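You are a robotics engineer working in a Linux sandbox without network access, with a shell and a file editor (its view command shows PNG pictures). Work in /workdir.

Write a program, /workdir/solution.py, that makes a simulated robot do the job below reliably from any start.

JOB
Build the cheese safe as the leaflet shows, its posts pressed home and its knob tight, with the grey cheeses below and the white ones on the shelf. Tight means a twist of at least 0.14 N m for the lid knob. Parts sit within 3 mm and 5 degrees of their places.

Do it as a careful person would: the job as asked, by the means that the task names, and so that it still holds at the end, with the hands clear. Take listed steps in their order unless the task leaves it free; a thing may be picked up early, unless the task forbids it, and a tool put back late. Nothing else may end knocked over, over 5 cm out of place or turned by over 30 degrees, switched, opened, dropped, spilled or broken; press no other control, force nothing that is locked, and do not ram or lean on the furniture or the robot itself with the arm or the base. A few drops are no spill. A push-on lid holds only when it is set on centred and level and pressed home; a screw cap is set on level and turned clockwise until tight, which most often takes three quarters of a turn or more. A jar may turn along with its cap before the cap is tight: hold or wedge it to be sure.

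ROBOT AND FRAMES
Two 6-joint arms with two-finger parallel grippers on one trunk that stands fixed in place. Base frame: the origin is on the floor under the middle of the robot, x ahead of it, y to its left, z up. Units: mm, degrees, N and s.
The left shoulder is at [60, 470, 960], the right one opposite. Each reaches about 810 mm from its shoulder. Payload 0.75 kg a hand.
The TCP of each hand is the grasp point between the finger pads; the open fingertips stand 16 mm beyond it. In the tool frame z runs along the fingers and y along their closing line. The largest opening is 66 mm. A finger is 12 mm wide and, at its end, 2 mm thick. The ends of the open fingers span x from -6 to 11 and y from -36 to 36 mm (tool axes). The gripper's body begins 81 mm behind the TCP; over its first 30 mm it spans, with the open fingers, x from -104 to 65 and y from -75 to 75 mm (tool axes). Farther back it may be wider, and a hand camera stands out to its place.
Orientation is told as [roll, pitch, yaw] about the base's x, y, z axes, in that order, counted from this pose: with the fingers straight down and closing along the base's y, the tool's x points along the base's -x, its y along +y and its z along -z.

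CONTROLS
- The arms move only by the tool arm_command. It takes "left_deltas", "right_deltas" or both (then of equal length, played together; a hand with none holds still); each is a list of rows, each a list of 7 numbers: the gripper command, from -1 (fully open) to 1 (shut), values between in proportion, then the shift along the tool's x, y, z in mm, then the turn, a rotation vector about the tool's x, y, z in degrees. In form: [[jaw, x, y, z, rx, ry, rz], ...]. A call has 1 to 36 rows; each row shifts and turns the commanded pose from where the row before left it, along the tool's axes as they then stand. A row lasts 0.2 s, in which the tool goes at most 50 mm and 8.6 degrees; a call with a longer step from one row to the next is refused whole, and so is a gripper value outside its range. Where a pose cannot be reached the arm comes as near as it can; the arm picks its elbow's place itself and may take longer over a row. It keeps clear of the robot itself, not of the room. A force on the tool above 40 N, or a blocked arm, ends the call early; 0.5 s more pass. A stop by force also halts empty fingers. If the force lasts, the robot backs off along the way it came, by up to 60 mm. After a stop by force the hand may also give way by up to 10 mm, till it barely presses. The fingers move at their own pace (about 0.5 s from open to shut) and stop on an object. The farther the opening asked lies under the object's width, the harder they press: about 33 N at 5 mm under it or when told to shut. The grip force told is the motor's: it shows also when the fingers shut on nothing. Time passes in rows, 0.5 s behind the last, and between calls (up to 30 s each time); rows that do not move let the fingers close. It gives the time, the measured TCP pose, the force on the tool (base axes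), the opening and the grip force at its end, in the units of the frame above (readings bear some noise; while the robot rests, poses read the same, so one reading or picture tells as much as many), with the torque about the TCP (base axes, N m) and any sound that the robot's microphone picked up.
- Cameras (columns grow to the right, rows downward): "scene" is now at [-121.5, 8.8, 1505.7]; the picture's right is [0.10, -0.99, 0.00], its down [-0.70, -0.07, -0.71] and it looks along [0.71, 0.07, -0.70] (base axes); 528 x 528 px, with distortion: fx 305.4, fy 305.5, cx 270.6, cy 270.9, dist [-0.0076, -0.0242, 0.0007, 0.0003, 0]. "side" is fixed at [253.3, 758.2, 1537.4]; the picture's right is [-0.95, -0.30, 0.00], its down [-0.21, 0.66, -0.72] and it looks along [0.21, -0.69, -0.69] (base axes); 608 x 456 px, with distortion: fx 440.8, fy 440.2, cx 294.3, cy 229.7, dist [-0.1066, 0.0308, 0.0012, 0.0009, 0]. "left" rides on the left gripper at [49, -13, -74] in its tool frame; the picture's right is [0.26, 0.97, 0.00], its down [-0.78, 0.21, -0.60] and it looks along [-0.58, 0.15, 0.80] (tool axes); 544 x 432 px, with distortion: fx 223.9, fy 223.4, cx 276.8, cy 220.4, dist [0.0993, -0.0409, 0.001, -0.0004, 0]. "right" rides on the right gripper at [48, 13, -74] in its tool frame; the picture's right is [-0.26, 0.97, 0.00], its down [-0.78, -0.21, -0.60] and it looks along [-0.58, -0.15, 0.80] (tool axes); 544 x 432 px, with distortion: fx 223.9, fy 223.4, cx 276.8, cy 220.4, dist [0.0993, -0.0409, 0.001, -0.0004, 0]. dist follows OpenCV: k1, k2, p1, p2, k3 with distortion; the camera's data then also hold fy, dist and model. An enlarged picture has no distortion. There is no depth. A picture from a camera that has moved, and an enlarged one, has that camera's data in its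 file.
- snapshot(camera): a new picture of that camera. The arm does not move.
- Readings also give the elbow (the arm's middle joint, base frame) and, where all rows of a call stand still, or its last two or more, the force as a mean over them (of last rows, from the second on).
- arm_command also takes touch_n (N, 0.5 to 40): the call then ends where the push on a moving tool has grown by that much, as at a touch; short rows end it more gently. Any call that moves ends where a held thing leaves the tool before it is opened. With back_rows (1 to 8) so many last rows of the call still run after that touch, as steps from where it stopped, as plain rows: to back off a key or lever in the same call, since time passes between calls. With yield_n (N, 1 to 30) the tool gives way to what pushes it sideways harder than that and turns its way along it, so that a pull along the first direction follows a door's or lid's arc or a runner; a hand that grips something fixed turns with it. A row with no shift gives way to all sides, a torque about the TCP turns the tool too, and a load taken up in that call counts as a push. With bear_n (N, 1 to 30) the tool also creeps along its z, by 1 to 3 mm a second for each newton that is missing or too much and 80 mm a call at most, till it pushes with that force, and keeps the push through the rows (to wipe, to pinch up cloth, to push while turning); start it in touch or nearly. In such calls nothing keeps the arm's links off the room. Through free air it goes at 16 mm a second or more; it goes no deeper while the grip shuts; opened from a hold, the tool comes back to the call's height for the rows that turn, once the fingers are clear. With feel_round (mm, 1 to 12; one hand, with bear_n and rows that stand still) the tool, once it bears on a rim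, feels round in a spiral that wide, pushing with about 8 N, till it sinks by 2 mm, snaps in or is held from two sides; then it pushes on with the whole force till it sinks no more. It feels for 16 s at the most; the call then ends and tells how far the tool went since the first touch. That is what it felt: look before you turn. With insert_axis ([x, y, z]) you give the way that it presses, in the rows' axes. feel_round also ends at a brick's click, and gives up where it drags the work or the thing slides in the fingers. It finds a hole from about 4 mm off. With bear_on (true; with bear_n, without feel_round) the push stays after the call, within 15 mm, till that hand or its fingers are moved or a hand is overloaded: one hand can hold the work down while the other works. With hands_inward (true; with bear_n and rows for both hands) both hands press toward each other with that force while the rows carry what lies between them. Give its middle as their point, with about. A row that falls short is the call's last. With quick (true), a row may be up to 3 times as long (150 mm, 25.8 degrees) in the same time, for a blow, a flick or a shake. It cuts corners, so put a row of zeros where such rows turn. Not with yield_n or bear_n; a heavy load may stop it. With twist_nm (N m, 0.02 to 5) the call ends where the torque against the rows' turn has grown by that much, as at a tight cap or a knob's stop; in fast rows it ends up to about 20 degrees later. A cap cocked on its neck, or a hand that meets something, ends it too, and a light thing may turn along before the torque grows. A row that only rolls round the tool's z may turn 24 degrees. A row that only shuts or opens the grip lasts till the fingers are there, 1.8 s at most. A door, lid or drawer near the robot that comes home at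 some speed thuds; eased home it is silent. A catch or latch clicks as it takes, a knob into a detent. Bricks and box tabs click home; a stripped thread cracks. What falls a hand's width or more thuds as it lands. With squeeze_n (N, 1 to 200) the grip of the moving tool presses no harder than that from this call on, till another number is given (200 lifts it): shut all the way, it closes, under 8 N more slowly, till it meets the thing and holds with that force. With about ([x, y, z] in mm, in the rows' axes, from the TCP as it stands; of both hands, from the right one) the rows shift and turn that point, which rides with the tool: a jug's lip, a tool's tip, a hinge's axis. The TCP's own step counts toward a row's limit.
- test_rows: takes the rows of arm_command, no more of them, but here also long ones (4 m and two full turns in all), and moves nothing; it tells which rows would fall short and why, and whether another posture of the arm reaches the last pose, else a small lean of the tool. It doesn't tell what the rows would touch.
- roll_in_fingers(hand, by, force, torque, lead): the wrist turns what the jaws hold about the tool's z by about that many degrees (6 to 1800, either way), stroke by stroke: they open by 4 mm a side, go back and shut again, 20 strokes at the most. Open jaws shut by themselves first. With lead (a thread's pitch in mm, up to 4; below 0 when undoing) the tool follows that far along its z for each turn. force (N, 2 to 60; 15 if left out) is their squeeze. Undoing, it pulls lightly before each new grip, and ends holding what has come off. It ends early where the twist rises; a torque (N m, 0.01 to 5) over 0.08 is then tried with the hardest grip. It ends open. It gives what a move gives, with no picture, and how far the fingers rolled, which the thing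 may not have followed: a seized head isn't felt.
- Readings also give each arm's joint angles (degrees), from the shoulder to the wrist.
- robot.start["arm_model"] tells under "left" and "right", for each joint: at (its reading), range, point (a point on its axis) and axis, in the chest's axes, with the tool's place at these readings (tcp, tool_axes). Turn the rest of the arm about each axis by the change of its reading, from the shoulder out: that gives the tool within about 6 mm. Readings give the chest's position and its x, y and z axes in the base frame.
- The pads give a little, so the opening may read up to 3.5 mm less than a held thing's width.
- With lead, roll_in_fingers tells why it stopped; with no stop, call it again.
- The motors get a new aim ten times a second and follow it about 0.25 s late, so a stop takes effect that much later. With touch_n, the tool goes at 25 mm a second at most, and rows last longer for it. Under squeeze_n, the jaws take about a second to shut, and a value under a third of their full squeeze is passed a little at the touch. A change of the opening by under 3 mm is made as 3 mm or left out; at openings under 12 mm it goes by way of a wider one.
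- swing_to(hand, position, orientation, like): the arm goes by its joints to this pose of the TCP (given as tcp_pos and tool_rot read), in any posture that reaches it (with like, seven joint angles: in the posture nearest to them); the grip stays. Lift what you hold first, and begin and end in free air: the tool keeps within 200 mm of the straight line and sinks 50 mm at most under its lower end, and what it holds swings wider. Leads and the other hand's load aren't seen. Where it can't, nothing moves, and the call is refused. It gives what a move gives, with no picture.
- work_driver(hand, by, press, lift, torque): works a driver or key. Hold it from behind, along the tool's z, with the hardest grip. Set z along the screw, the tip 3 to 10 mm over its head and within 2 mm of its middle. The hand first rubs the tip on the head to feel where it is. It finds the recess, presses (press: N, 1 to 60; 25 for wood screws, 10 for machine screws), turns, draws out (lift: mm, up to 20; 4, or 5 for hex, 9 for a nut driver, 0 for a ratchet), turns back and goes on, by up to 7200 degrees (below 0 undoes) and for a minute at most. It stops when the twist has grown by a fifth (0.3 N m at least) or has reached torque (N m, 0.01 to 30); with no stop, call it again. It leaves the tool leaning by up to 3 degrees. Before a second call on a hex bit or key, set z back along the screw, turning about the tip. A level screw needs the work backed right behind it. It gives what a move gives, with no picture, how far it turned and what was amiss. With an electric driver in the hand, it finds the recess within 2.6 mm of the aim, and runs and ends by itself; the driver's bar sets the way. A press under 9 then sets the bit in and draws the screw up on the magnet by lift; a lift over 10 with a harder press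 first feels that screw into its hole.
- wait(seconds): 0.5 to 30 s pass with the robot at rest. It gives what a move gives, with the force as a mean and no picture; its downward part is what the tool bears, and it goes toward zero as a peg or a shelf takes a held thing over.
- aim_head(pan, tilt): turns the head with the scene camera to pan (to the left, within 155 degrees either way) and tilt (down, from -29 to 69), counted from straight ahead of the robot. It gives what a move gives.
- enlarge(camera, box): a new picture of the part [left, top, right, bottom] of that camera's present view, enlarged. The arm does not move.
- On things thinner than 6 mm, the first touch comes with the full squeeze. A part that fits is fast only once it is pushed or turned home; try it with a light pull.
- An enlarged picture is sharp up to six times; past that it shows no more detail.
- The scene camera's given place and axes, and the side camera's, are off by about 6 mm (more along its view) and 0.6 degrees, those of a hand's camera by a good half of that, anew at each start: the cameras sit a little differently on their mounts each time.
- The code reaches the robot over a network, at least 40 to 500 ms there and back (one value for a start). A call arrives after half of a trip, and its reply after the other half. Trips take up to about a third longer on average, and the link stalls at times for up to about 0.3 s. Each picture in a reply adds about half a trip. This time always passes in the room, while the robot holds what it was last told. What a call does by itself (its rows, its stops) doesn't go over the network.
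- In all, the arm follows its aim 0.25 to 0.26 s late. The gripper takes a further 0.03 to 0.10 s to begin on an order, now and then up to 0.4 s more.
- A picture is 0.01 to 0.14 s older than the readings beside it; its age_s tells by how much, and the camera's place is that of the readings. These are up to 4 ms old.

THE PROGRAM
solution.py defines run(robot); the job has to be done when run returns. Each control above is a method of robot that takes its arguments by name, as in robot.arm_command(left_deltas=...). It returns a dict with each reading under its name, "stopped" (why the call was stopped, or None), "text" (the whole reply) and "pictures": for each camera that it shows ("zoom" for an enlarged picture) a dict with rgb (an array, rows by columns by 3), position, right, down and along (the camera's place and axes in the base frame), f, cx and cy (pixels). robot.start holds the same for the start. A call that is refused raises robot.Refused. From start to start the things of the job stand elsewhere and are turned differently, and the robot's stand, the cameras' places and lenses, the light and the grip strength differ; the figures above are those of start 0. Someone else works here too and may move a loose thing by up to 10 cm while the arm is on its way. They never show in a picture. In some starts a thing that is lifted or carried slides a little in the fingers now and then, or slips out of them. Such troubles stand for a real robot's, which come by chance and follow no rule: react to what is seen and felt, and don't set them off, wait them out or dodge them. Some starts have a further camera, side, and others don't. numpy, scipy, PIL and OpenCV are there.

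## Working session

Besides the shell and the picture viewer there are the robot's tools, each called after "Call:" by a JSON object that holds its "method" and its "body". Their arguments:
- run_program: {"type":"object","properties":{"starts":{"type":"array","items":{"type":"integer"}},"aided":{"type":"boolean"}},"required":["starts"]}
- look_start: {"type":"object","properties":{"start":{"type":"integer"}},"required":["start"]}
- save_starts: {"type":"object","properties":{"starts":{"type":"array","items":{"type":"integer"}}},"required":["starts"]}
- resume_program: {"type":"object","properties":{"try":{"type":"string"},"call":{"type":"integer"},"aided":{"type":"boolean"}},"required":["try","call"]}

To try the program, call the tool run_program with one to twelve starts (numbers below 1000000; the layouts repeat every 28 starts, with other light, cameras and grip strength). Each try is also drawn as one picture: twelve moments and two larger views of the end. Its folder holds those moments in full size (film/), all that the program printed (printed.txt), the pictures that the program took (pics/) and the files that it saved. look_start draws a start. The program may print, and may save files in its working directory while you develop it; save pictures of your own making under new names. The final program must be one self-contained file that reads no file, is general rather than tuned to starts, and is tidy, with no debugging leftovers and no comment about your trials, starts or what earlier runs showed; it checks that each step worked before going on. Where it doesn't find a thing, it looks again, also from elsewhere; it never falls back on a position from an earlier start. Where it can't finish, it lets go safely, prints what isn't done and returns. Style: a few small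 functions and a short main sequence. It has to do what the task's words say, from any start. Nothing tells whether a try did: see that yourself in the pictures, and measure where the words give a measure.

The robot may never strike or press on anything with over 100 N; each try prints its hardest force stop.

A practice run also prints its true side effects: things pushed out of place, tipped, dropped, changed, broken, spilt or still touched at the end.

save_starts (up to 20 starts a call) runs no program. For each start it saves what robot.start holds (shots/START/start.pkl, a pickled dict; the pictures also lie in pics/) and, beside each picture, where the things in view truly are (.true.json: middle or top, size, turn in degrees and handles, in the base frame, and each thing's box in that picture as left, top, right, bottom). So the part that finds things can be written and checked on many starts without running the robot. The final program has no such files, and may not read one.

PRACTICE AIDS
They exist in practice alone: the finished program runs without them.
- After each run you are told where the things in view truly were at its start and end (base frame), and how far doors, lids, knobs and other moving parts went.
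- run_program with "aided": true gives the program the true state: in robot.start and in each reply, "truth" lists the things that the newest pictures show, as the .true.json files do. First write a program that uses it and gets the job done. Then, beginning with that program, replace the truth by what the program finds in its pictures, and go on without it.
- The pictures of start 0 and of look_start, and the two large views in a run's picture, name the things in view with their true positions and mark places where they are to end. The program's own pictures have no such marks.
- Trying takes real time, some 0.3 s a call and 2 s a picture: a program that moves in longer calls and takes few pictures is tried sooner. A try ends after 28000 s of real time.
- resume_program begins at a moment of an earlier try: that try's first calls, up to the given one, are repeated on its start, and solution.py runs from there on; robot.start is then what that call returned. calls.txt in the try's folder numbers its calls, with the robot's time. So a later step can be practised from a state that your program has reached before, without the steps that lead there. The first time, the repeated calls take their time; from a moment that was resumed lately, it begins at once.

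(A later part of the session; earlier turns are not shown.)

```bash
cd /workdir && cat src/80_skills.py
```

```text
# ---------------------------------------------------------------- taking and leaving things

def grasp(bench, plan):
    arm, thing, kind = plan.arm, plan.thing, plan.kind
    arm.jaw = kind.opening
    bench.travel(arm, thing.pose @ plan.pick @ plan.entry)
    bench.look(arm, [thing], loose=thing)
    plan.ease()
    arm.glide(thing.pose @ plan.pick @ between(plan.entry, np.eye(4), 2)[0])
    bench.look(arm, [thing], loose=thing)
    arm.settle(thing.pose @ plan.pick, within=1.3)
    bench.look(arm, [thing])
    arm.grip(0, squeeze_n=kind.guide or kind.squeeze)
    if not .9 * kind.width - 2.5 < arm.opening < kind.width + 6:
        bench.miss(thing)


def hoist(arm, rise):
    """Lifts the load straight up, and pulls harder where it sticks."""
    goal = lifted(arm.hand.pose, rise)
    for pull in (0, 4, 8, 12):
        arm.glide(goal, push=(0, 0, pull))
        if arm.hand.at[2] > goal[2, 3] - 6:
            return
    raise Trouble(f'the {arm.load.name} sticks')


def take(bench, plan):
    """Takes the thing out of its holder or its place. A panel is held lightly till then, so that it doesn't bind."""
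    arm, thing, kind = plan.arm, plan.thing, plan.kind
    bench.park(arm.other)
    bench.shunned.append(plan.chosen)
    grasp(bench, plan)
    bench.shunned.pop()
    rise = max(kind.out, plan.rim + HOVER - plan.height() if plan.astray() < 15 else 0)
    arm.load, arm.heard, bench.plan, plan.origin.local = thing, '', plan, thing.local
    bench.hand_over(thing, arm.hand, (1.2, 1.2, 1.2, 1.5, 1.5, 1.5), inverse(plan.grip))
    hoist(arm, rise)
    if kind.guide:
        arm.grip(0, squeeze_n=kind.squeeze)
    bench.look(arm, [thing], around(thing.shape, thing.pose))
    withdraw(bench, arm)


def line_up(bench, plan):
    """Brings the held thing just over the rim, unless it has slid in the fingers. A stretched arm holds its height badly."""
    arm, thing = plan.arm, plan.thing
    rise = plan.rim + np.interp(arm.chain.spare(plan.tool(plan.rim)), (15, 45), (9, 4))
    for attempt in range(7):
        if attempt:
            arm.settle(plan.tool(rise + 3 * (plan.astray() > 5)), thing.local[:3, 3], upright=.15)
        bench.look(arm, [bench.base] * (plan.final and len(bench.mounted) < 5) + [thing], plan.outline(plan.rim + 8))
        if plan.slid() or plan.height() < rise + 4 and plan.astray() < 1.4 + .15 * attempt:
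            break


def sink(bench, plan, rise):
    """Lowers the held thing to that height; while it sticks, it circles under a light push. Tells whether it got there."""
    arm = plan.arm
    arm.inch(plan.tool(rise))
    for radius in (0, 1, 1.8, 2.6, 3.5):
        if radius:
            circle = [plan.tool(plan.height(), aside) for aside in ring(radius, 0, count=12)[:, :2]]
            arm.follow(circle + [plan.tool(rise)], push=(0, 0, -2))
        bench.belief.doubt(bench.base, WOBBLE * 3)
        bench.look(arm, [plan.thing], plan.outline(rise))
        if lean_of(plan.thing.pose) > (3 if plan.kind.guide and plan.final else 6):
            return False
        if plan.height() < max(rise, plan.slide) + (3.5 if plan.rim else 11):
            return True
    return False


def centre(bench, plan):
    """Centres a thing that its seat does not guide. It hangs just clear of the seat, so that nothing drags at it."""
    for within in (.8, .9, 1, 1.2, 1.4):
        if sits(plan.thing, plan.place, within):
            break
        plan.arm.settle(plan.tool(1.5), carry(plan.thing.local, plan.thing.shape.middle), within=.5, upright=.25)
        bench.look(plan.arm, [plan.thing], plan.outline(0))
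    return plan.height() < 8


def lower(bench, plan):
    """Leads the held thing past the rim and down to its seat; tells whether it got there."""
    for rise in plan.rim - np.array([9, 22, 50, 90]):
        if rise > plan.slide + 4:
            if not sink(bench, plan, rise):
                return False
            if plan.kind.guide and plan.height() < plan.rim - 12:
                plan.arm.grip(0, squeeze_n=plan.kind.guide)
    if plan.kind.loose and plan.final:
        return sink(bench, plan, 1.5) and centre(bench, plan)
    for _ in range(3):
        seated = sink(bench, plan, plan.slide - 1)
        if not seated or plan.astray() < 1.6 or plan.kind.guide:
            break
    return seated


def set_on_stud(bench, plan):
    """Sets the knob on the stud; while it stands on the stud's end, the robot feels round. Tells whether it is on."""
    arm = plan.arm
    for attempt in range(3):
        arm.inch(plan.tool(-1))
        if attempt:
            with suppress(Trouble):
                drive({arm: [arm.command] * 2}, bear_n=4, feel_round=5, insert_axis=(-arm.command[2, :3]).tolist())
            arm.rest()
        bench.belief.doubt(plan.place.parent, LID_PLAY)
        bench.belief.doubt(bench.base, WOBBLE * 4)
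        bench.look(arm, [plan.thing], plan.outline(0))
        if plan.height() < 1.8 or lean_of(plan.thing.pose) > 6:
            return lean_of(plan.thing.pose) < 6
    return False


def put_in(bench, plan):
    arm, tries = plan.arm, 2
    while tries > 0:
        if plan.slid():
            plan.adapt(bench)
        bench.travel(arm, plan.tool(plan.rim + HOVER))
        bench.watch(arm, plan.outline(plan.rim), plan.tool(plan.slide))
        line_up(bench, plan)
        if plan.slid():
            tries -= .5
        elif (set_on_stud if plan.final and plan.thing.name == 'knob' else lower)(bench, plan):
            return
        else:
            tries -= 1
            hoist(arm, plan.rim + HOVER - plan.height())
            arm.grip(0, squeeze_n=plan.kind.squeeze)
    raise Trouble(f'the {plan.thing.name} does not go in')


def press_home(plan):
    """Pushes the post down harder and harder till it snaps in; a fresh grip frees it where it binds."""
    arm = plan.arm
    for _ in range(3):
        with suppress(Trouble):
            for force in range(10, 41, 6):
                if 'snap' not in arm.heard:
                    arm.follow([plan.tool(-1)] * 3, push=(0, 0, -force))
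        arm.follow([arm.hand.pose] * 2)
        if 'snap' in arm.heard:
            return
        arm.grip(plan.kind.release)
        arm.settle(plan.tool(1))
        arm.grip(0)
    raise Trouble('the post does not snap in')


def leave(bench, plan):
    """Lets go, draws back and looks how the thing sits."""
    arm, thing = plan.arm, plan.thing
    arm.load = bench.plan = None
    bench.hand_over(thing, plan.place.parent, plan.kind.play, plan.place.local)
    arm.grip(plan.kind.release)
    arm.glide(arm.hand.pose @ plan.exit)
    bench.belief.doubt(bench.base, WOBBLE * 3)
    bench.look(arm, [thing], plan.outline(0))
    if thing.name == 'lid' and plan.final and sits(thing, plan.place, 5):
        bench.hand_over(thing, plan.place.parent, LID_SEAT, plan.place.local)
        bench.look(arm, [thing], plan.outline(0))


def sits(thing, place, within):
    off = thing.centre - place.centre
    return np.linalg.norm(off[:2]) < within and abs(off[2]) < 3.2 and lean_of(thing.pose) < 4


def mount(bench, place):
    """Brings a part to its place, by way of a resting place if need be, and sets it anew if it sits badly."""
    for within in (2, 2, 2.2, 2.5, 2.8):
        spare = [thing for thing in bench.named(place.name) if thing not in bench.mounted.values()]
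        begun = [thing for thing in spare if thing.parent is not bench.table]
        if not bench.plan and place.name != 'post' and begun and sits(begun[0], place, within):
            bench.mounted[place] = begun[0]
        if place in bench.mounted:
            return
        if not bench.plan:
            take(bench, choose(bench, begun or spare, place))
        plan = bench.plan
        put_in(bench, plan)
        if place.name == 'post' and plan.final:
            press_home(plan)
            bench.mounted[place] = plan.thing
        leave(bench, plan)
    raise Trouble(f'the {place.name} does not sit well')


def free_run(bench, arm, step, going):
    """How far the load goes up or down, step by step and within reach, while its gap to the other things is such."""
    room, skin, rise = bench.room(arm.load), carry(arm.load.pose, np.vstack(list(arm.load.shape.skins()))), 0
    while going(room.gap(skin + (0, 0, rise))) and arm.chain.spare(lifted(arm.hand.pose, rise + step)) > 3:
        rise += step
    return rise


def withdraw(bench, arm):
    """Lifts a held thing clear of the others, or draws the open hand back from them."""
    room, tool = bench.room(), arm.hand.pose
    if arm.load:
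        hoist(arm, free_run(bench, arm, 4, lambda gap: gap < 12))
    elif room.clearance(arm.chain, arm.joints, arm.opening) < 30:
        arm.grip(min(max(arm.jaw, arm.opening + 10), WIDEST))
        free = station_cost(arm, room, tool, arm.jaw, 0)[1]
        arm.glide(backed(tool, 50) if free is None else free)


def clear_away(bench):
    """Takes the empty hands out of the way, the upper one first."""
    for arm in sorted(bench.arms, key=lambda arm: -arm.hand.at[2]):
        if not arm.load:
            with suppress(Trouble):
                withdraw(bench, arm)
                bench.park(arm)


def recover(bench):
    """Frees the hands, finds again what has moved or slipped, and puts back what can't be brought to its place."""
    plan = bench.plan
    if plan:
        plan.troubles += 1
        plan.arm.grip(0, squeeze_n=plan.kind.squeeze)
        if plan.arm.opening < .55 * plan.kind.width:
            give_up(bench, plan)
        elif plan.troubles > 4:
            set_down(bench, plan)
    clear_away(bench)
    if bench.plan:
        withdraw(bench, plan.arm)
    for thing, hints in list(bench.lost.items()):
        bench.park(*bench.arms)
        relocate(bench, thing, hints)
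        del bench.lost[thing]
    if bench.plan and plan.troubles > 1:
        put_back(bench, plan)


def give_up(bench, plan):
    """The thing is no longer in the hand. It has to be found again, most likely where it came from or was bound for."""
    thing, arm = plan.thing, plan.arm
    thing.put(thing.pose, bench.table)
    arm.load = bench.plan = None
    bound_for = [lifted(plan.place.pose, rise) for rise in np.arange(0, plan.rim + 1, 14)]
    bench.lost[thing] = [thing.pose, plan.origin.pose] + bound_for


def put_back(bench, plan):
    bench.shunned.append(plan.chosen)
    plan.turn_back()
    put_in(bench, plan)
    leave(bench, plan)


def set_down(bench, plan):
    """Lowers the held thing onto whatever is under it, and lets go."""
    arm = plan.arm
    with suppress(Trouble):
        arm.inch(lifted(arm.hand.pose, free_run(bench, arm, -2, lambda gap: gap > 2)))
    give_up(bench, plan)
    arm.grip(plan.kind.release)


def persist(bench, step, *details, tries=10):
    """Does a step; when something goes wrong, sets things right and takes it up again."""
    bench.shunned = []
    for attempt in range(tries):
        try:
            if attempt:
                recover(bench)
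            return step(bench, *details)
        except Trouble:
            if attempt == tries - 1:
                raise


def handy_pose(bench, home):
    """The pose near its home, clear of the other things, at which the base has the long panels' places best in reach."""
    base, stand = bench.base, Room(bench.named('stand'))
    room = Room([thing for thing in bench.things if base not in thing.line() and thing.name != 'stand'])
    tools = [spin(turn) @ grip_at((0, 0, POST_HIGH + HOVER + RAIL), 90, 60, 180, 7) for turn in (180, 0)]

    def worth(T):
        spare = max(min(arm.chain.spare(T @ pose((x, 0, 0)) @ tool) for arm, tool, x in zip(bench.arms, tools, sides))
                    for sides in ((POST_X, -POST_X), (-POST_X, POST_X)))
        return min(spare, 22) - np.sqrt(apart(T, base.pose))

    def clear(T):
        feet, body = CORNERS - (0, 0, BASE_HIGH), next(base.shape.skins())
        return stand.gap(carry(T, feet)) > FOOT + 3 and room.gap(carry(T, body)) > 14

    shifts = [shift for radius in (30, 35, 39, 43) for shift in ring(radius, base.at[2] - home[2, 3]) if shift[0] < 0]
    poses = [pose(shift) @ home @ spin(turn) for shift, turn in product(shifts, range(-16, 17, 2))]
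    return next(T for T in sorted(poses + [base.pose], key=worth, reverse=True) if apart(T, base.pose) < 1 or clear(T))


def drag(bench, goal):
    """Both hands, on the near posts, lead the base to that pose; the head then looks where it has got."""
    base, before = bench.base, [arm.hand.pose for arm in bench.arms]
    moves = [T @ inverse(base.pose) for T in between(base.pose, goal, 10)]
    drive({arm: arm.commands([move @ T for move in moves], 2.5 * unit((moves[-1] @ T - T)[:3, 3]))
           for arm, T in zip(bench.arms, before)})
    old, new = (np.array([complex(*T[:2, 3]) for T in hands]) for hands in (before, [arm.hand.pose for arm in bench.arms]))
    turn = np.angle(np.diff(new) / np.diff(old))[0]
    shift = new.mean() - old.mean() * np.exp(1j * turn)
    base.put(spin(np.degrees(turn), (shift.real, shift.imag, 0)) @ base.pose, bench.table)
    bench.belief.doubt(base, STANDING * 2)
    bench.match([bench.view(carry(base.pose, base.shape.bounds * 1.3))], [base] + bench.named('post'))


def draw_near(bench, home):
    """Draws the base nearer and turns it a little, so that its far side comes within reach."""
    base, goal = bench.base, handy_pose(bench, home)
    posts = sorted(sorted(bench.named('post'), key=lambda post: post.at[0])[:2], key=lambda post: -post.at[1])
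    plans = [Plan(bench, post, Body('post', post.shape, goal @ post.local), POST_FOOT, [arm])
             for arm, post in zip(bench.arms, posts)]
    if apart(base.pose, goal) < 10 or not all(plan.arm for plan in plans):
        return
    bench.park(*[arm for arm in bench.arms if arm is bench.watcher])
    for plan in plans:
        grasp(bench, plan)
    for _ in range(3):
        if apart(base.pose, goal) > 5:
            drag(bench, goal)
    for plan in plans:
        plan.arm.grip(POST_FOOT.opening)
    for plan in plans:
        plan.arm.glide(plan.arm.hand.pose @ plan.exit)
        bench.belief.doubt(base, WOBBLE * 3)
        bench.look(plan.arm)


def knob_grip(at, heading, tilt):
    return grip_at(at + (0, 0, 25), heading, tilt, 0)


def longest_stroke(bench, knob):
    """The arm, its tilt, and its first and last heading for the longest clockwise stroke about the knob."""
    room, best = bench.room(knob), (0,)
    for arm, tilt in product(bench.arms, (44, 50, 56)):
        first = 150
        for heading in range(150, -151, -5):
            q, cost = strain(arm.chain, knob_grip(knob.at, heading, tilt))
            if cost > .4 or room.clearance(arm.chain, q, WIDEST) < 10:
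                first = heading - 5
            elif first - heading > best[0]:
                best = first - heading, arm, tilt, (first + heading) / 2
    if best[0] < 30:
        raise Trouble('the knob is out of reach')
    span, arm, tilt, middle = best
    return arm, tilt, middle + min(span, 100) / 2, middle - min(span, 100) / 2


def is_tight(twists):
    """The readings hold some 0.05 N m of the joints' friction, so the last ones have to lie well over the mark."""
    return any(min(twists[-count:]) > TIGHT + margin for count, margin in ((2, .12), (4, .07), (8, .04)))


def look_at_lid(bench, arm):
    (knob,), (lid,) = bench.named('knob'), bench.named('lid')
    bench.belief.doubt(lid, LID_PLAY)
    bench.belief.doubt(knob, (0, 0, .2, 0, 0, 0))
    bench.belief.doubt(bench.base, WOBBLE * 4)
    bench.look(arm, [knob, lid], carry(lid.pose, lid.shape.bounds * (1, 1, 6) - (0, 0, 100)))


def pinch_knob(arm, tool):
    if arm.settle(tool, within=1.2) > 3:
        raise Trouble('the hand misses the knob')
    arm.grip(0, squeeze_n=KINDS['knob'].squeeze)


def centre_lid(bench, arm, heading, tilt):
    """The lid has some play: where the turning has left it aside, it is led back by its knob."""
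    (knob,), (lid,) = bench.named('knob'), bench.named('lid')
    for _ in range(3):
        look_at_lid(bench, arm)
        aside = (bench.base.at - lid.at) * (1, 1, 0)
        if np.linalg.norm(aside) < 1.6:
            break
        pinch_knob(arm, knob_grip(knob.at, heading, tilt))
        arm.inch(knob_grip(knob.at + aside, heading, tilt), push=2 * unit(aside))
        arm.grip(KINDS['knob'].opening)
    arm.glide(backed(arm.hand.pose, 50))


def tighten(bench):
    """Turns the knob stroke by stroke till it is tight."""
    (knob,), twists = bench.named('knob'), [0]
    arm, tilt, first, last = longest_stroke(bench, knob)
    bench.park(arm.other)
    arm.jaw = KINDS['knob'].opening
    bench.travel(arm, backed(knob_grip(knob.at, first, tilt), 40))
    for _ in range(int(2000 / (first - last))):
        look_at_lid(bench, arm)
        pinch_knob(arm, knob_grip(knob.at, first, tilt))
        heading, middle = first, np.r_[bench.base.at[:2], knob.at[2]]
        while heading > last and not is_tight(twists):
            heading = max(heading - (10 if max(twists[-3:]) < .11 else 2.5), last)
            arm.glide(knob_grip(middle, heading, tilt), push=(0, 0, -2))
            twists.append(arm.twist)
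        arm.grip(KINDS['knob'].opening)
        if is_tight(twists):
            return centre_lid(bench, arm, heading, tilt)
        arm.follow([knob_grip(knob.at, heading, tilt) for heading in np.linspace(last, first, 10)])
    raise Trouble('the knob does not get tight')
```

```bash
cd /workdir && cat src/90_main.py src/70_kinds.py
```

```text
# ---------------------------------------------------------------- the job

def get_ready(bench):
    """Takes the hands out of the head's view, finds the kit, and learns where the hands truly are."""
    below = Room([Body('table', SHAPES['table'], pose((0, 0, min(arm.hand.at[2] for arm in bench.arms) - 70)))])
    for arm in bench.arms:
        arm.rest()
        arm.follow(route(arm, below, PARK, least=-1))
    survey(bench)
    for arm in bench.arms:
        bench.calibrate(arm)


def steps(bench):
    """The leaflet's steps in their order: what is done, by which function, and with what."""
    def part(name, local, parent):
        return name, mount, Body(name, SHAPES[name], local, parent)

    yield 'finding the kit', get_ready
    base, home, (shelf,), (lid,) = bench.base, bench.base.pose, bench.named('shelf'), bench.named('lid')
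    yield from (part('post', pose(corner), base) for corner in CORNERS)
    yield 'drawing the base near', draw_near, home
    yield from (part('grey cheese', pose((0, y, 0)), base) for y in (-DISC_Y, DISC_Y))
    yield from (part('end panel', spin(90 * side, (0, POST_Y * side, 0)), base) for side in (1, -1))
    yield part('shelf', spin(90, (0, 0, LEDGE_HIGH)), base)
    left = np.sign(shelf.local[1, 0])
    yield from (part('white cheese', pose((y * left, 0, SHELF_THICK)), shelf) for y in (-DISC_Y, DISC_Y))
    yield 'drawing the base near', draw_near, home
    yield from (part('long panel', pose((x, 0, 0)), base) for x in (POST_X, -POST_X))
    yield part('lid', pose((0, 0, POST_HIGH - LID_UNDER)), base)
    yield part('knob', pose((0, 0, LID_TOP + THREAD)), lid)
    yield 'tightening the knob', tighten


def clear_hands(bench):
    """Puts back or sets down what is still held, and takes both hands away."""
    for let_go in (put_back, set_down):
        if bench.plan:
            with suppress(Trouble):
                let_go(bench, bench.plan)
    clear_away(bench)


def run(robot):
    bench = Bench(robot)
    for what, step, *details in steps(bench):
        try:
            persist(bench, step, *details)
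        except Trouble as trouble:
            print(f'Not done: {what} and all that follows ({trouble}).')
            break
    clear_hands(bench)
# ---------------------------------------------------------------- how each part is handled

HOVER, RAIL, THREAD, TIGHT = 14, HIGH - 9, 3, .14
LID_SEAT, LID_PLAY = (1.3, 1.3, .4, .15, .15, 1), (1, 1, 0, 0, 0, .6)
SKEWS = [sign * np.array([0, lean, yaw]) for lean, yaw in ((0, 0), (0, 3), (0, 5), (2, 6), (4, 6), (7, 6.5))
         for sign in (1, -1)][1:]


class Kind:
    """How a part is handled. Grips are (tool pose on the part, cost); turns are its symmetries.

    It comes free of its holder after a lift by out, and meets the rim of its place at the height rim. Where the
    reach demands it, it may be taken with skewed jaws, or be left to slide the last of the way down its grooves.
    A loose part is not centred by its seat.
    """

    def __init__(self, grips, turns, width, opening, out, rim, play,
                 squeeze=200, guide=0, skews=SKEWS[:1], slides=(0,), loose=False):
        self.grips, self.turns, self.loose = sorted(grips, key=lambda grip: grip[1]), turns, loose
        self.width, self.opening, self.out, self.rim, self.squeeze = width, opening, out, rim, squeeze
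        self.play, self.guide, self.skews, self.slides, self.release = np.array(play), guide, skews, slides, width + 10


def leaning(points, headings, tilts, rolls=(180, 0), depth=4):
    """Grips from these points, headings and tilts; those with the camera on top see more and are preferred."""
    return [(grip_at(point, heading, tilt, roll, depth), cost + (roll == 0))
            for (point, cost), heading, tilt, roll in product(points, headings, tilts, rolls)]


def rail_grips(places, headings):
    """Grips on a panel's top rail. Held far off its middle, a panel swings in the fingers."""
    points = [((0, y, RAIL), (y / 25) ** 2) for y in places]
    return leaning(points, headings, (0, 20, 30, 40, 50, 55, 60, 65, 70, 80), depth=7)


QUARTERS, ANY_TURN, IN_GROOVES = range(0, 360, 90), range(0, 360, 10), (.5, .7, 4, .5, .3, .3)
POST_FOOT = Kind(leaning([((0, 0, z), z / 30) for z in (25, 45, 65)], QUARTERS, range(30, 81, 10)),
                 [0], 24, 44, 0, 0, STANDING)
ROUND = Kind(leaning([((0, 0, 19), 0)], [0], range(12, 70, 8), depth=3)
             + leaning([((0, 0, 18), 2)], [0], range(12, 70, 8), depth=7),
             ANY_TURN, 49, 64, 40, 0, STANDING * 2, squeeze=4.5, loose=True)
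KINDS = {
    'post': Kind(leaning([((0, 0, z), z / 200) for z in (60, 85, 110)], [0], range(30, 81, 10), [180]),
                 QUARTERS, 24, 44, 28, TENON, (.2, .2, 1, .2, .2, .5)),
    'grey cheese': ROUND, 'white cheese': ROUND,
    'end panel': Kind(rail_grips(range(-40, 41, 20), (90, -90)), [0], 6, 24, 32, POST_HIGH, IN_GROOVES,
                      guide=10, slides=(0, 10, 20)),
    'long panel': Kind(rail_grips(range(-75, 76, 15), [90]), (0, 180), 6, 30, 32, POST_HIGH, IN_GROOVES,
                       guide=10, skews=SKEWS, slides=(0, 10, 20, 30)),
    'shelf': Kind(leaning([((0, 0, 32), 0)], range(0, 180, 10), range(20, 71, 10), depth=6),
                  (0, 180), 18, 36, 25, POST_HIGH - LEDGE_HIGH, (1.5, 1.5, 2, 1, 1, 1), loose=True),
    'lid': Kind(leaning([((0, 0, 24), 0)], range(0, 180, 10), range(20, 61, 8), depth=11),
                (0, 180), 8, 26, 25, LID_UNDER, (2, 2, 2, 1, 1, 1)),
    'knob': Kind(leaning([((0, 0, 25), 0)], [0], range(20, 61, 8)),
                 ANY_TURN, 34, 52, 30, STUD - THREAD, (1, 1, 2, 1, 1, 0), squeeze=22)}


class Plan:
    """Which arm takes a thing by which grip, and which of the equal poses of its place it goes to."""

    def __init__(self, bench, thing, place, kind=None, arms=None, most=np.inf):
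        kind = self.kind = kind or KINDS[thing.name]
        self.thing, self.origin = thing, Body(thing.name, thing.shape, thing.local, thing.parent)
        self.cost, self.arm, self.final, self.rim, self.troubles = most, None, True, kind.rim, 0
        rooms = bench.room(thing, extra=[place]), bench.room()
        for (grip, cost), arm in product(kind.grips, arms or bench.arms):
            cost += 5 * sum(grip is other for other in bench.shunned)
            more, last, end, way_out = self.ending(arm, rooms[0], place, grip, kind.slides, self.cost - cost)
            starts = [(pose(grip[:3, 3], skew) @ pose(turn=grip[:3, :3]), kind.out, skew @ skew / 25) for skew in kind.skews]
            rest, first, start, way_in = self.station(arm, rooms[1], thing, starts, kind.opening, self.cost - cost - more)
            if cost + more + rest < self.cost:
                self.cost, self.arm, self.chosen, self.entry, self.exit = cost + more + rest, arm, grip, way_in, way_out
                self.grip, self.pick, self.slide = spin(first) @ grip, spin(first) @ start, end[2, 3] - grip[2, 3]
                self.held, self.picks = self.grip, [spin(first) @ pick for pick, *_ in starts]
                self.place = Body(place.name, place.shape, place.local @ spin(last - first), place.parent)

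    def station(self, arm, room, body, choices, opening, most):
        """The cheapest of these tool poses on the body, in any of its turns, and the free way to it."""
        best = np.inf, None, None, None
        for (grip, rise, extra), turn in product(choices, self.kind.turns if most > 0 else ()):
            tool = body.pose @ spin(turn) @ grip
            cost, free = station_cost(arm, room, tool, opening, rise, min(best[0], most) - extra)
            if cost + extra < best[0]:
                best = cost + extra, turn, grip, inverse(tool) @ free
        return best

    def ending(self, arm, room, place, grip, slides, most):
        ends = [(lifted(grip, slide), self.rim + HOVER - slide, slide / 8) for slide in slides]
        return self.station(arm, room, place, ends, self.kind.release, most)

    def ease(self):
        """Skewed jaws make a panel bind in its rack: they are skewed no more than the hand's true place demands."""
        high, slack = lifted(self.thing.pose, self.kind.out), inverse(self.arm.hand.local)
        self.pick = max(self.picks, key=lambda pick: min(self.arm.chain.spare(high @ pick @ slack), 6))

    def slid(self):
        return apart(self.held, inverse(self.thing.local)) > 13

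    def adapt(self, bench):
        """Chooses anew how the thing goes to its place, as it now lies in the fingers.

        A panel that no longer gets there goes into the opposite grooves, if they are free, to be gripped afresh.
        """
        grip, place, grooved = inverse(self.thing.local), self.place, self.kind.guide > 0 and self.final
        free = grooved and all(thing.name != place.name for thing in bench.mounted.values())
        for local in [place.local] + [spin(180) @ place.local] * free:
            spot = Body(place.name, place.shape, local, place.parent)
            room, slides = bench.room(self.thing, [spot]), range(0, 61, 10) if grooved else [0]
            _, turn, end, way_out = self.ending(self.arm, room, spot, grip, slides, 80)
            if end is not None:
                self.held, self.exit, self.slide, place.local = grip, way_out, end[2, 3] - grip[2, 3], local @ spin(turn)
                return
        raise Trouble(f'the {place.name} has slid too far in the fingers')

    def turn_back(self):
        """From now on the thing is bound for where it came from."""
        self.place, self.held, self.exit = self.origin, self.grip, self.entry
        self.final, self.rim, self.slide = False, self.kind.out - 12 if self.kind.rim else 0, 0

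    def tool(self, rise=0, aside=(0, 0)):
        """The tool pose that holds the thing so far over its place."""
        return pose((*aside, rise)) @ self.place.pose @ inverse(self.thing.local)

    def height(self):
        return self.thing.at[2] - self.place.at[2]

    def astray(self):
        """How far the thing's corners lie aside from the line over its place."""
        corners = self.thing.shape.bounds * ((0, 0, 1) if self.kind.turns is ANY_TURN else 1)
        return np.linalg.norm((carry(self.thing.pose, corners) - carry(self.place.pose, corners))[:, :2], axis=1).max()

    def outline(self, rise):
        return around(self.thing.shape, lifted(self.place.pose, rise))


def around(shape, T):
    """Points around a thing at that pose."""
    return carry(T, shape.bounds + 20 * np.sign(shape.bounds - shape.middle))


def choose(bench, things, place):
    """The best plan for one of these things; where the way by a resting place is better, the plan to go there."""
    best = min((Plan(bench, thing, place, most=60) for thing in things), key=lambda plan: plan.cost)
    cost = best.cost - 4
    for thing, spot in product(things, resting_places(bench, place) if cost > 4 else ()):
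        first, home = Plan(bench, thing, spot, most=cost), (thing.local, thing.parent)
        thing.local, thing.parent = spot.local, spot.parent
        second = Plan(bench, thing, place, most=cost - first.cost)
        thing.local, thing.parent = home
        if first.arm and second.arm and thing.parent is not spot.parent:
            best, cost, first.final, first.rim = first, first.cost + second.cost, False, 0
    if best.arm is None:
        bench.miss(things[0], 'is out of reach')
    return best


def resting_places(bench, place):
    """Where one hand can leave a thing for the other."""
    if place.name == 'lid':
        return [Body('lid', place.shape, pose((-22, y, POST_HIGH)), bench.base) for y in (-35, 35)]
    if place.name in ('grey cheese', 'white cheese', 'knob'):
        spots = [Body(place.name, place.shape, pose((-4, y, TENON)), *bench.named('stand')) for y in (0, -60, 60)]
        return [spot for spot in spots if Room([bench.base]).gap(spot.centre[None]) > 31]
    return []
```

```bash
cd /workdir && cat src/60_bench.py && cat dev/fin2.py && cat dev/ck.py | head -60
```

```text
# ---------------------------------------------------------------- the bench

PARK, WORK_TOP = np.array([-32, -5, 85, 0, 75, 0.]), 780
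TRUNK = Body('trunk', holder_shape((-200, 205), (-500, 500), (0, 835)))
STANDING, WOBBLE = np.array([1, 1, .05, .03, .03, 1.]), np.array([.15, .15, .05, .03, .03, .1])
NUDGES, SLIPS = np.outer((2, 8), STANDING), np.outer((1, 4, 10), (1, .3, 1, .8, 2, .8))
ROLLS = (1.2, 1.2, .5, .1, .1, .1), (3, 3, 4, 12, 12, 12), (8, 8, 5, 12, 12, 12)


class Bench:
    """The arms, the cameras, the things, and what is believed of their poses."""

    def __init__(self, robot):
        self.robot, self.belief, self.watcher, self.plan = robot, Belief(), None, None
        self.things, self.misses, self.shunned, self.lost, self.mounted = [], [], [], {}, {}
        picture = robot.start['pictures']['scene']
        self.head = Body('head', local=picture_pose(picture))
        self.eye = Camera('scene', picture, np.eye(4), self.head)
        self.belief.doubt(self.eye, (5, 5, 8, .5, .5, .5))
        self.table = Body('table', SHAPES['table'], pose((0, 0, WORK_TOP)))
        self.arms = left, right = [Arm(robot, side, self.belief) for side in ('left', 'right')]
        left.other, right.other = right, left

    @property
    def base(self):
        return self.named('base')[0]

    def named(self, name):
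        return [thing for thing in self.things if thing.name == name]

    def add(self, name, local, parent):
        self.things.append(Body(name, SHAPES[name], local, parent))
        return self.things[-1]

    def hand_over(self, thing, parent, spread, local=None):
        """From now on the thing rides on that parent."""
        thing.put(thing.pose if local is None else parent.pose @ local, parent)
        self.belief.doubt(thing, spread, keep=0)

    def room(self, without=None, extra=()):
        return Room([self.table, TRUNK, *extra] + [thing for thing in self.things if thing is not without])

    def view(self, points, most=6):
        return View(self.eye.shoot(self.robot, points, most), self.eye)

    def bodies(self):
        """All that may hide a thing."""
        return [thing for thing in self.things if thing not in self.lost] + [part for arm in self.arms for part in arm.parts]

    def match(self, views, seen):
        """Fits the bodies to the views, leaving out those that don't fit; returns those that fit well."""
        while True:
            fit = Fit(views, seen, self.bodies(), self.belief).search().polish()
            tried, seen = seen, [body for body in seen if fit.shows(body, .4)]
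            if seen and all(body in seen or fit.count(body)[0] < 25 for body in tried):
                self.belief.learn(fit)
                return [body for body in seen if fit.shows(body, .7)]
            fit.undo()
            if not seen:
                return []

    def seek(self, views, thing, arm):
        """Looks for a thing with more and more doubt of its pose, and takes the best fit; tells whether there is one.

        A cheese's outline tells its middle well but hardly its lean, so its turn is left as it was.
        """
        held, cheese, fits = thing is arm.load, thing.shape is CHEESE, []
        known, turn = self.belief.cover, thing.local[:3, :3]
        for level, spread in enumerate(ROLLS if cheese else SLIPS if held else NUDGES):
            self.belief.cover = known.copy()
            self.belief.doubt(thing, spread, frame=arm.pinch if held and not cheese else pose(thing.centre))
            fit = Fit(views, [thing], self.bodies(), self.belief).search().polish()
            if fit.shows(thing, .45):
                fits.append((fit.count(thing)[1] - .07 * level, level, fit, self.belief.cover))
            fit.undo()
            if fits and fits[-1][0] > .8:
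                break
        _, level, fit, self.belief.cover = max(fits, default=(0, 0, None, known))
        if fit:
            self.belief.learn(fit)
        if cheese and level:
            thing.local = pose(carry(thing.local, CHEESE.middle), turn) @ pose(-CHEESE.middle)
            self.belief.doubt(thing, (1.5, 1.5, 1.5, .1, .1, .1), keep=0)
        return fit is not None

    def panorama(self):
        """Three enlarged pictures side by side, which show the whole work top."""
        wide, side = self.eye.size[0], self.eye.size[0] / 3
        top = round(self.eye.project(carry(self.table.pose, [(490, 0, 30)]))[0][0, 1] - side / 2)
        tiles = [self.robot.enlarge(camera='scene', box=[k * side, top, (k + 1) * side, top + side])['pictures']['zoom']
                 for k in (0, 2, 1)]
        whole = {**tiles[2], 'cx': tiles[2]['cx'] + wide, 'rgb': np.tile(tiles[2]['rgb'], (1, 3, 1))}
        for tile in tiles:
            s = whole['f'] / tile['f']
            warp = np.array([[s, 0, whole['cx'] - s * tile['cx']], [0, s, whole['cy'] - s * tile['cy']]])
            cv2.warpAffine(tile['rgb'], warp, whole['rgb'].shape[1::-1], whole['rgb'], borderMode=cv2.BORDER_TRANSPARENT)
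        return View(whole, self.eye)

    def look(self, arm, wanted=(), points=None, loose=None):
        """Corrects the poses of the hand, its load and the things; the head and a watching hand look at the points.

        The load and a loose thing may have moved, so they are fitted after the rest.
        """
        views, found = [arm.view()], []
        if points is not None:
            views += [self.view(points)] + [other.view(points) for other in self.arms if other is self.watcher]
        for view in views:
            found += self.match([view], [thing for thing in self.things if thing not in (arm.load, loose)])
        for thing in wanted:
            if thing.shape is CHEESE and np.linalg.norm(thing.centre - arm.hand.at) > 35:
                check_stance(self, views, thing)
            if thing not in found and not self.seek(views, thing, arm):
                if thing is arm.load:
                    raise Trouble(f'the {thing.name} is not seen in the hand')
                self.miss(thing)

    def miss(self, thing, why='is not where it was'):
        self.lost[thing] = [thing.pose]
        self.misses.append(thing.pose)
        raise Trouble(f'the {thing.name} {why}')

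    def travel(self, arm, tool):
        """Takes the hand to the tool pose. Where the other one is in the way and holds nothing, it is parked first."""
        for mover, goal in ((arm, tool), (arm.other, arm.other.chain.tool(PARK)), (arm, tool)):
            mover.swing(mover.command)
            path = route(mover, self.room(mover.load, mover.other.parts), mover.chain.joints(goal))
            if path is not None:
                self.watcher = None if self.watcher is mover else self.watcher
                mover.follow(path)
                mover.learn_lag(.2)
                if mover is arm:
                    return
            elif not arm.other.jaw:
                break
        raise Trouble('there is no clear way')

    def watch(self, arm, points, tool):
        """Brings the idle hand to where it sees the points from another side than the one that works with this tool pose."""
        other, middle, spots = arm.other, points.mean(0), []
        other.jaw, working = WIDEST, arm.parts + [Body('hand', GRIPPER, T) for T in (tool, backed(tool, 50))]
        room, busy, sight = self.room(extra=working), Room(working), unit(middle - arm.camera.at)
        for heading, tilt, far in product(range(-120, 121, 15), (45, 55, 65, 75), (170, 220)):
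            spot = backed(pose(middle + (0, 0, 35), aim(heading, tilt, 180)), far)
            (q, cost), eye = strain(other.chain, spot), (spot @ other.mount)[:3, 3]
            if cost < 1 and busy.gaps(spot[None, :3, 3]).min() > 80 and room.clearance(other.chain, q, WIDEST) > 35:
                spots.append((cost + 3 * hidden(eye, points, arm.parts).mean() + (unit(middle - eye) @ sight) ** 2, spot))
        for _, spot in sorted(spots, key=lambda spot: spot[0])[:8]:
            if route(other, room, other.chain.joints(spot), least=.9):
                with suppress(Trouble):
                    self.travel(other, spot)
                    self.watcher = other
                    return
                return self.park(other)

    def park(self, *arms):
        for arm in arms:
            if np.abs(arm.joints - PARK).max() > 5:
                self.travel(arm, arm.chain.tool(PARK))

    def calibrate(self, arm):
        """Finds the camera's place on the hand from the fingers, and the joints' offsets from the kit."""
        middle = self.base.at
        for tilt, heading, opening in ((15, 25, WIDEST), (35, -15, 18)):
            spot = np.array([middle[0] - 110, middle[1] / 2 - 170 * arm.chain.sign, middle[2] + 230])
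            arm.jaw = opening
            self.travel(arm, pose(spot, aim(heading * arm.chain.sign, tilt, 180)))
            views = [arm.view()]
            self.match(views, arm.fingers)
            if len(self.match(views, self.things)) < 3:
                raise Trouble(f'the {arm.name} hand does not see the kit')
        self.park(arm)

import numpy as np
def rot(a): a=np.radians(a); return np.array([[np.cos(a),-np.sin(a)],[np.sin(a),np.cos(a)]])
# start: base(x,y,yaw), end x2, long x2, posts x4, shelf, greys, whites, lid
def show(s,yaw,fix,shelf,g,w,lid):
    P=np.array(fix,float); c=P.mean(0); yaw+=90; ps=P[5:]
    loc=(ps-c)@rot(yaw); nom=np.sign(loc)*(65,95); yaw+=np.degrees((nom[:,0]*loc[:,1]-nom[:,1]*loc[:,0]).sum()/(nom**2).sum())
    f=lambda p:(np.array(p)-c)@rot(yaw)
    def ch(p): v=f(p); v[1]-=45*np.sign(v[1]); return v
    t=lambda v:'(%.1f,%.1f)%s'%(*v,' %.1f!'%np.hypot(*v) if np.hypot(*v)>2.2 else '')
    print(s,'shelf',t(f(shelf)),'grey',*[t(ch(p)) for p in g],'white',*[t(ch(p)) for p in w],'lid',t(f(lid)))
if __name__=='__main__':
  show(168,-86,[(515,79),(510,169),(521,-12),(580,83),(450,76),(574,178),(444,170),(456,-20),(586,-12)],(514,79),[(513,123),(518,35)],[(516,34),(511,124)],(517,78))
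  show(171,-77,[(518,42),(498,130),(539,-46),(582,57),(455,27),(560,149),(433,119),(477,-65),(603,-36)],(518,42),[(508,86),(530,-2)],[(528,-1),(507,87)],(521,41))
  show(174,-104,[(521,-26),(544,61),(499,-114),(458,-10),(585,-43),(608,50),(482,82),(435,-102),(561,-134)],(521,-25),[(532,17),(511,-69)],[(511,-69),(532,19)],(521,-27))
  show(177,-71,[(525,53),(496,139),(555,-33),(587,74),(464,32),(556,164),(433,122),(495,-58),(618,-16)],(524,52),[(512,95),(540,10)],[(539,10),(510,96)],(526,51))
  show(180,-82,[(515,72),(502,162),(529,-17),(580,81),(451,63),(566,176),(437,157),(465,-31),(593,-12)],(515,72),[(509,117),(522,28)],[(510,116),(521,27)],(516,72))
  show(183,-78,[(527,35),(508,123),(547,-54),(591,48),(464,21),(571,141),(444,114),(484,-72),(611,-45)],(526,33),[(518,79),(536,-9)],[(516,77),(536,-11)],(528,33))
  show(186,-92,[(519,110),(522,200),(516,19),(584,108),(454,111),(587,202),(581,13),(457,207),(451,17)],(518,110),[(520,155),(518,65)],[(516,68),(518,155)],(519,110))
  show(188,-81,[(513,46),(498,135),(527,-44),(578,56),(449,35),(562,150),(433,129),(464,-58),(592,-37)],(512,47),[(506,90),(519,0)],[(506,92),(519,3)],(515,45))
  show(190,-100,[(522,-64),(537,25),(506,-153),(457,-54),(586,-75),(601,19),(473,40),(442,-147),(570,-169)],(521,-65),[(530,-19),(514,-109)],[(516,-109),(529,-21)],(522,-64))
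  show(194,-78,[(527,40),(508,129),(546,-48),(591,54),(463,28),(570,147),(443,120),(483,-66),(610,-39)],(525,40),[(517,84),(537,-4)],[(536,-5),(516,83)],(528,40))
# loads a checkpoint offline: b = ck('017_start6','grey0')
exec(open('/workdir/dev/plans.py').read().split("if __name__")[0])
import types
class Spy:
    pass
def log(*a): pass
def ck(run,tag):
    m=sys.modules['sol']=types.ModuleType('sol')
    for k,v in list(globals().items()):
        if isinstance(v,type): setattr(m,k,v)
    b=pickle.load(open(f'/workdir/runs/{run}/ck/{tag}.pkl','rb')); b.arms[0].other,b.arms[1].other=b.arms[::-1]
    return b
def loadview(run,n):
    d=pickle.load(open(f'/workdir/runs/{run}/views/{n:04d}.pkl','rb'))
    d['rgb']=cv2.imdecode(d['rgb'],1)[...,::-1].copy()
    v=View(d,Camera(d['name'],d,d['T'],None)); sh={**SHAPES,'hand':GRIPPER}
    return v,[Body(nm,sh[nm],T) for nm,T,p in d['bodies'] if nm in sh],[p for nm,T,p in d['bodies'] if nm in sh]
```

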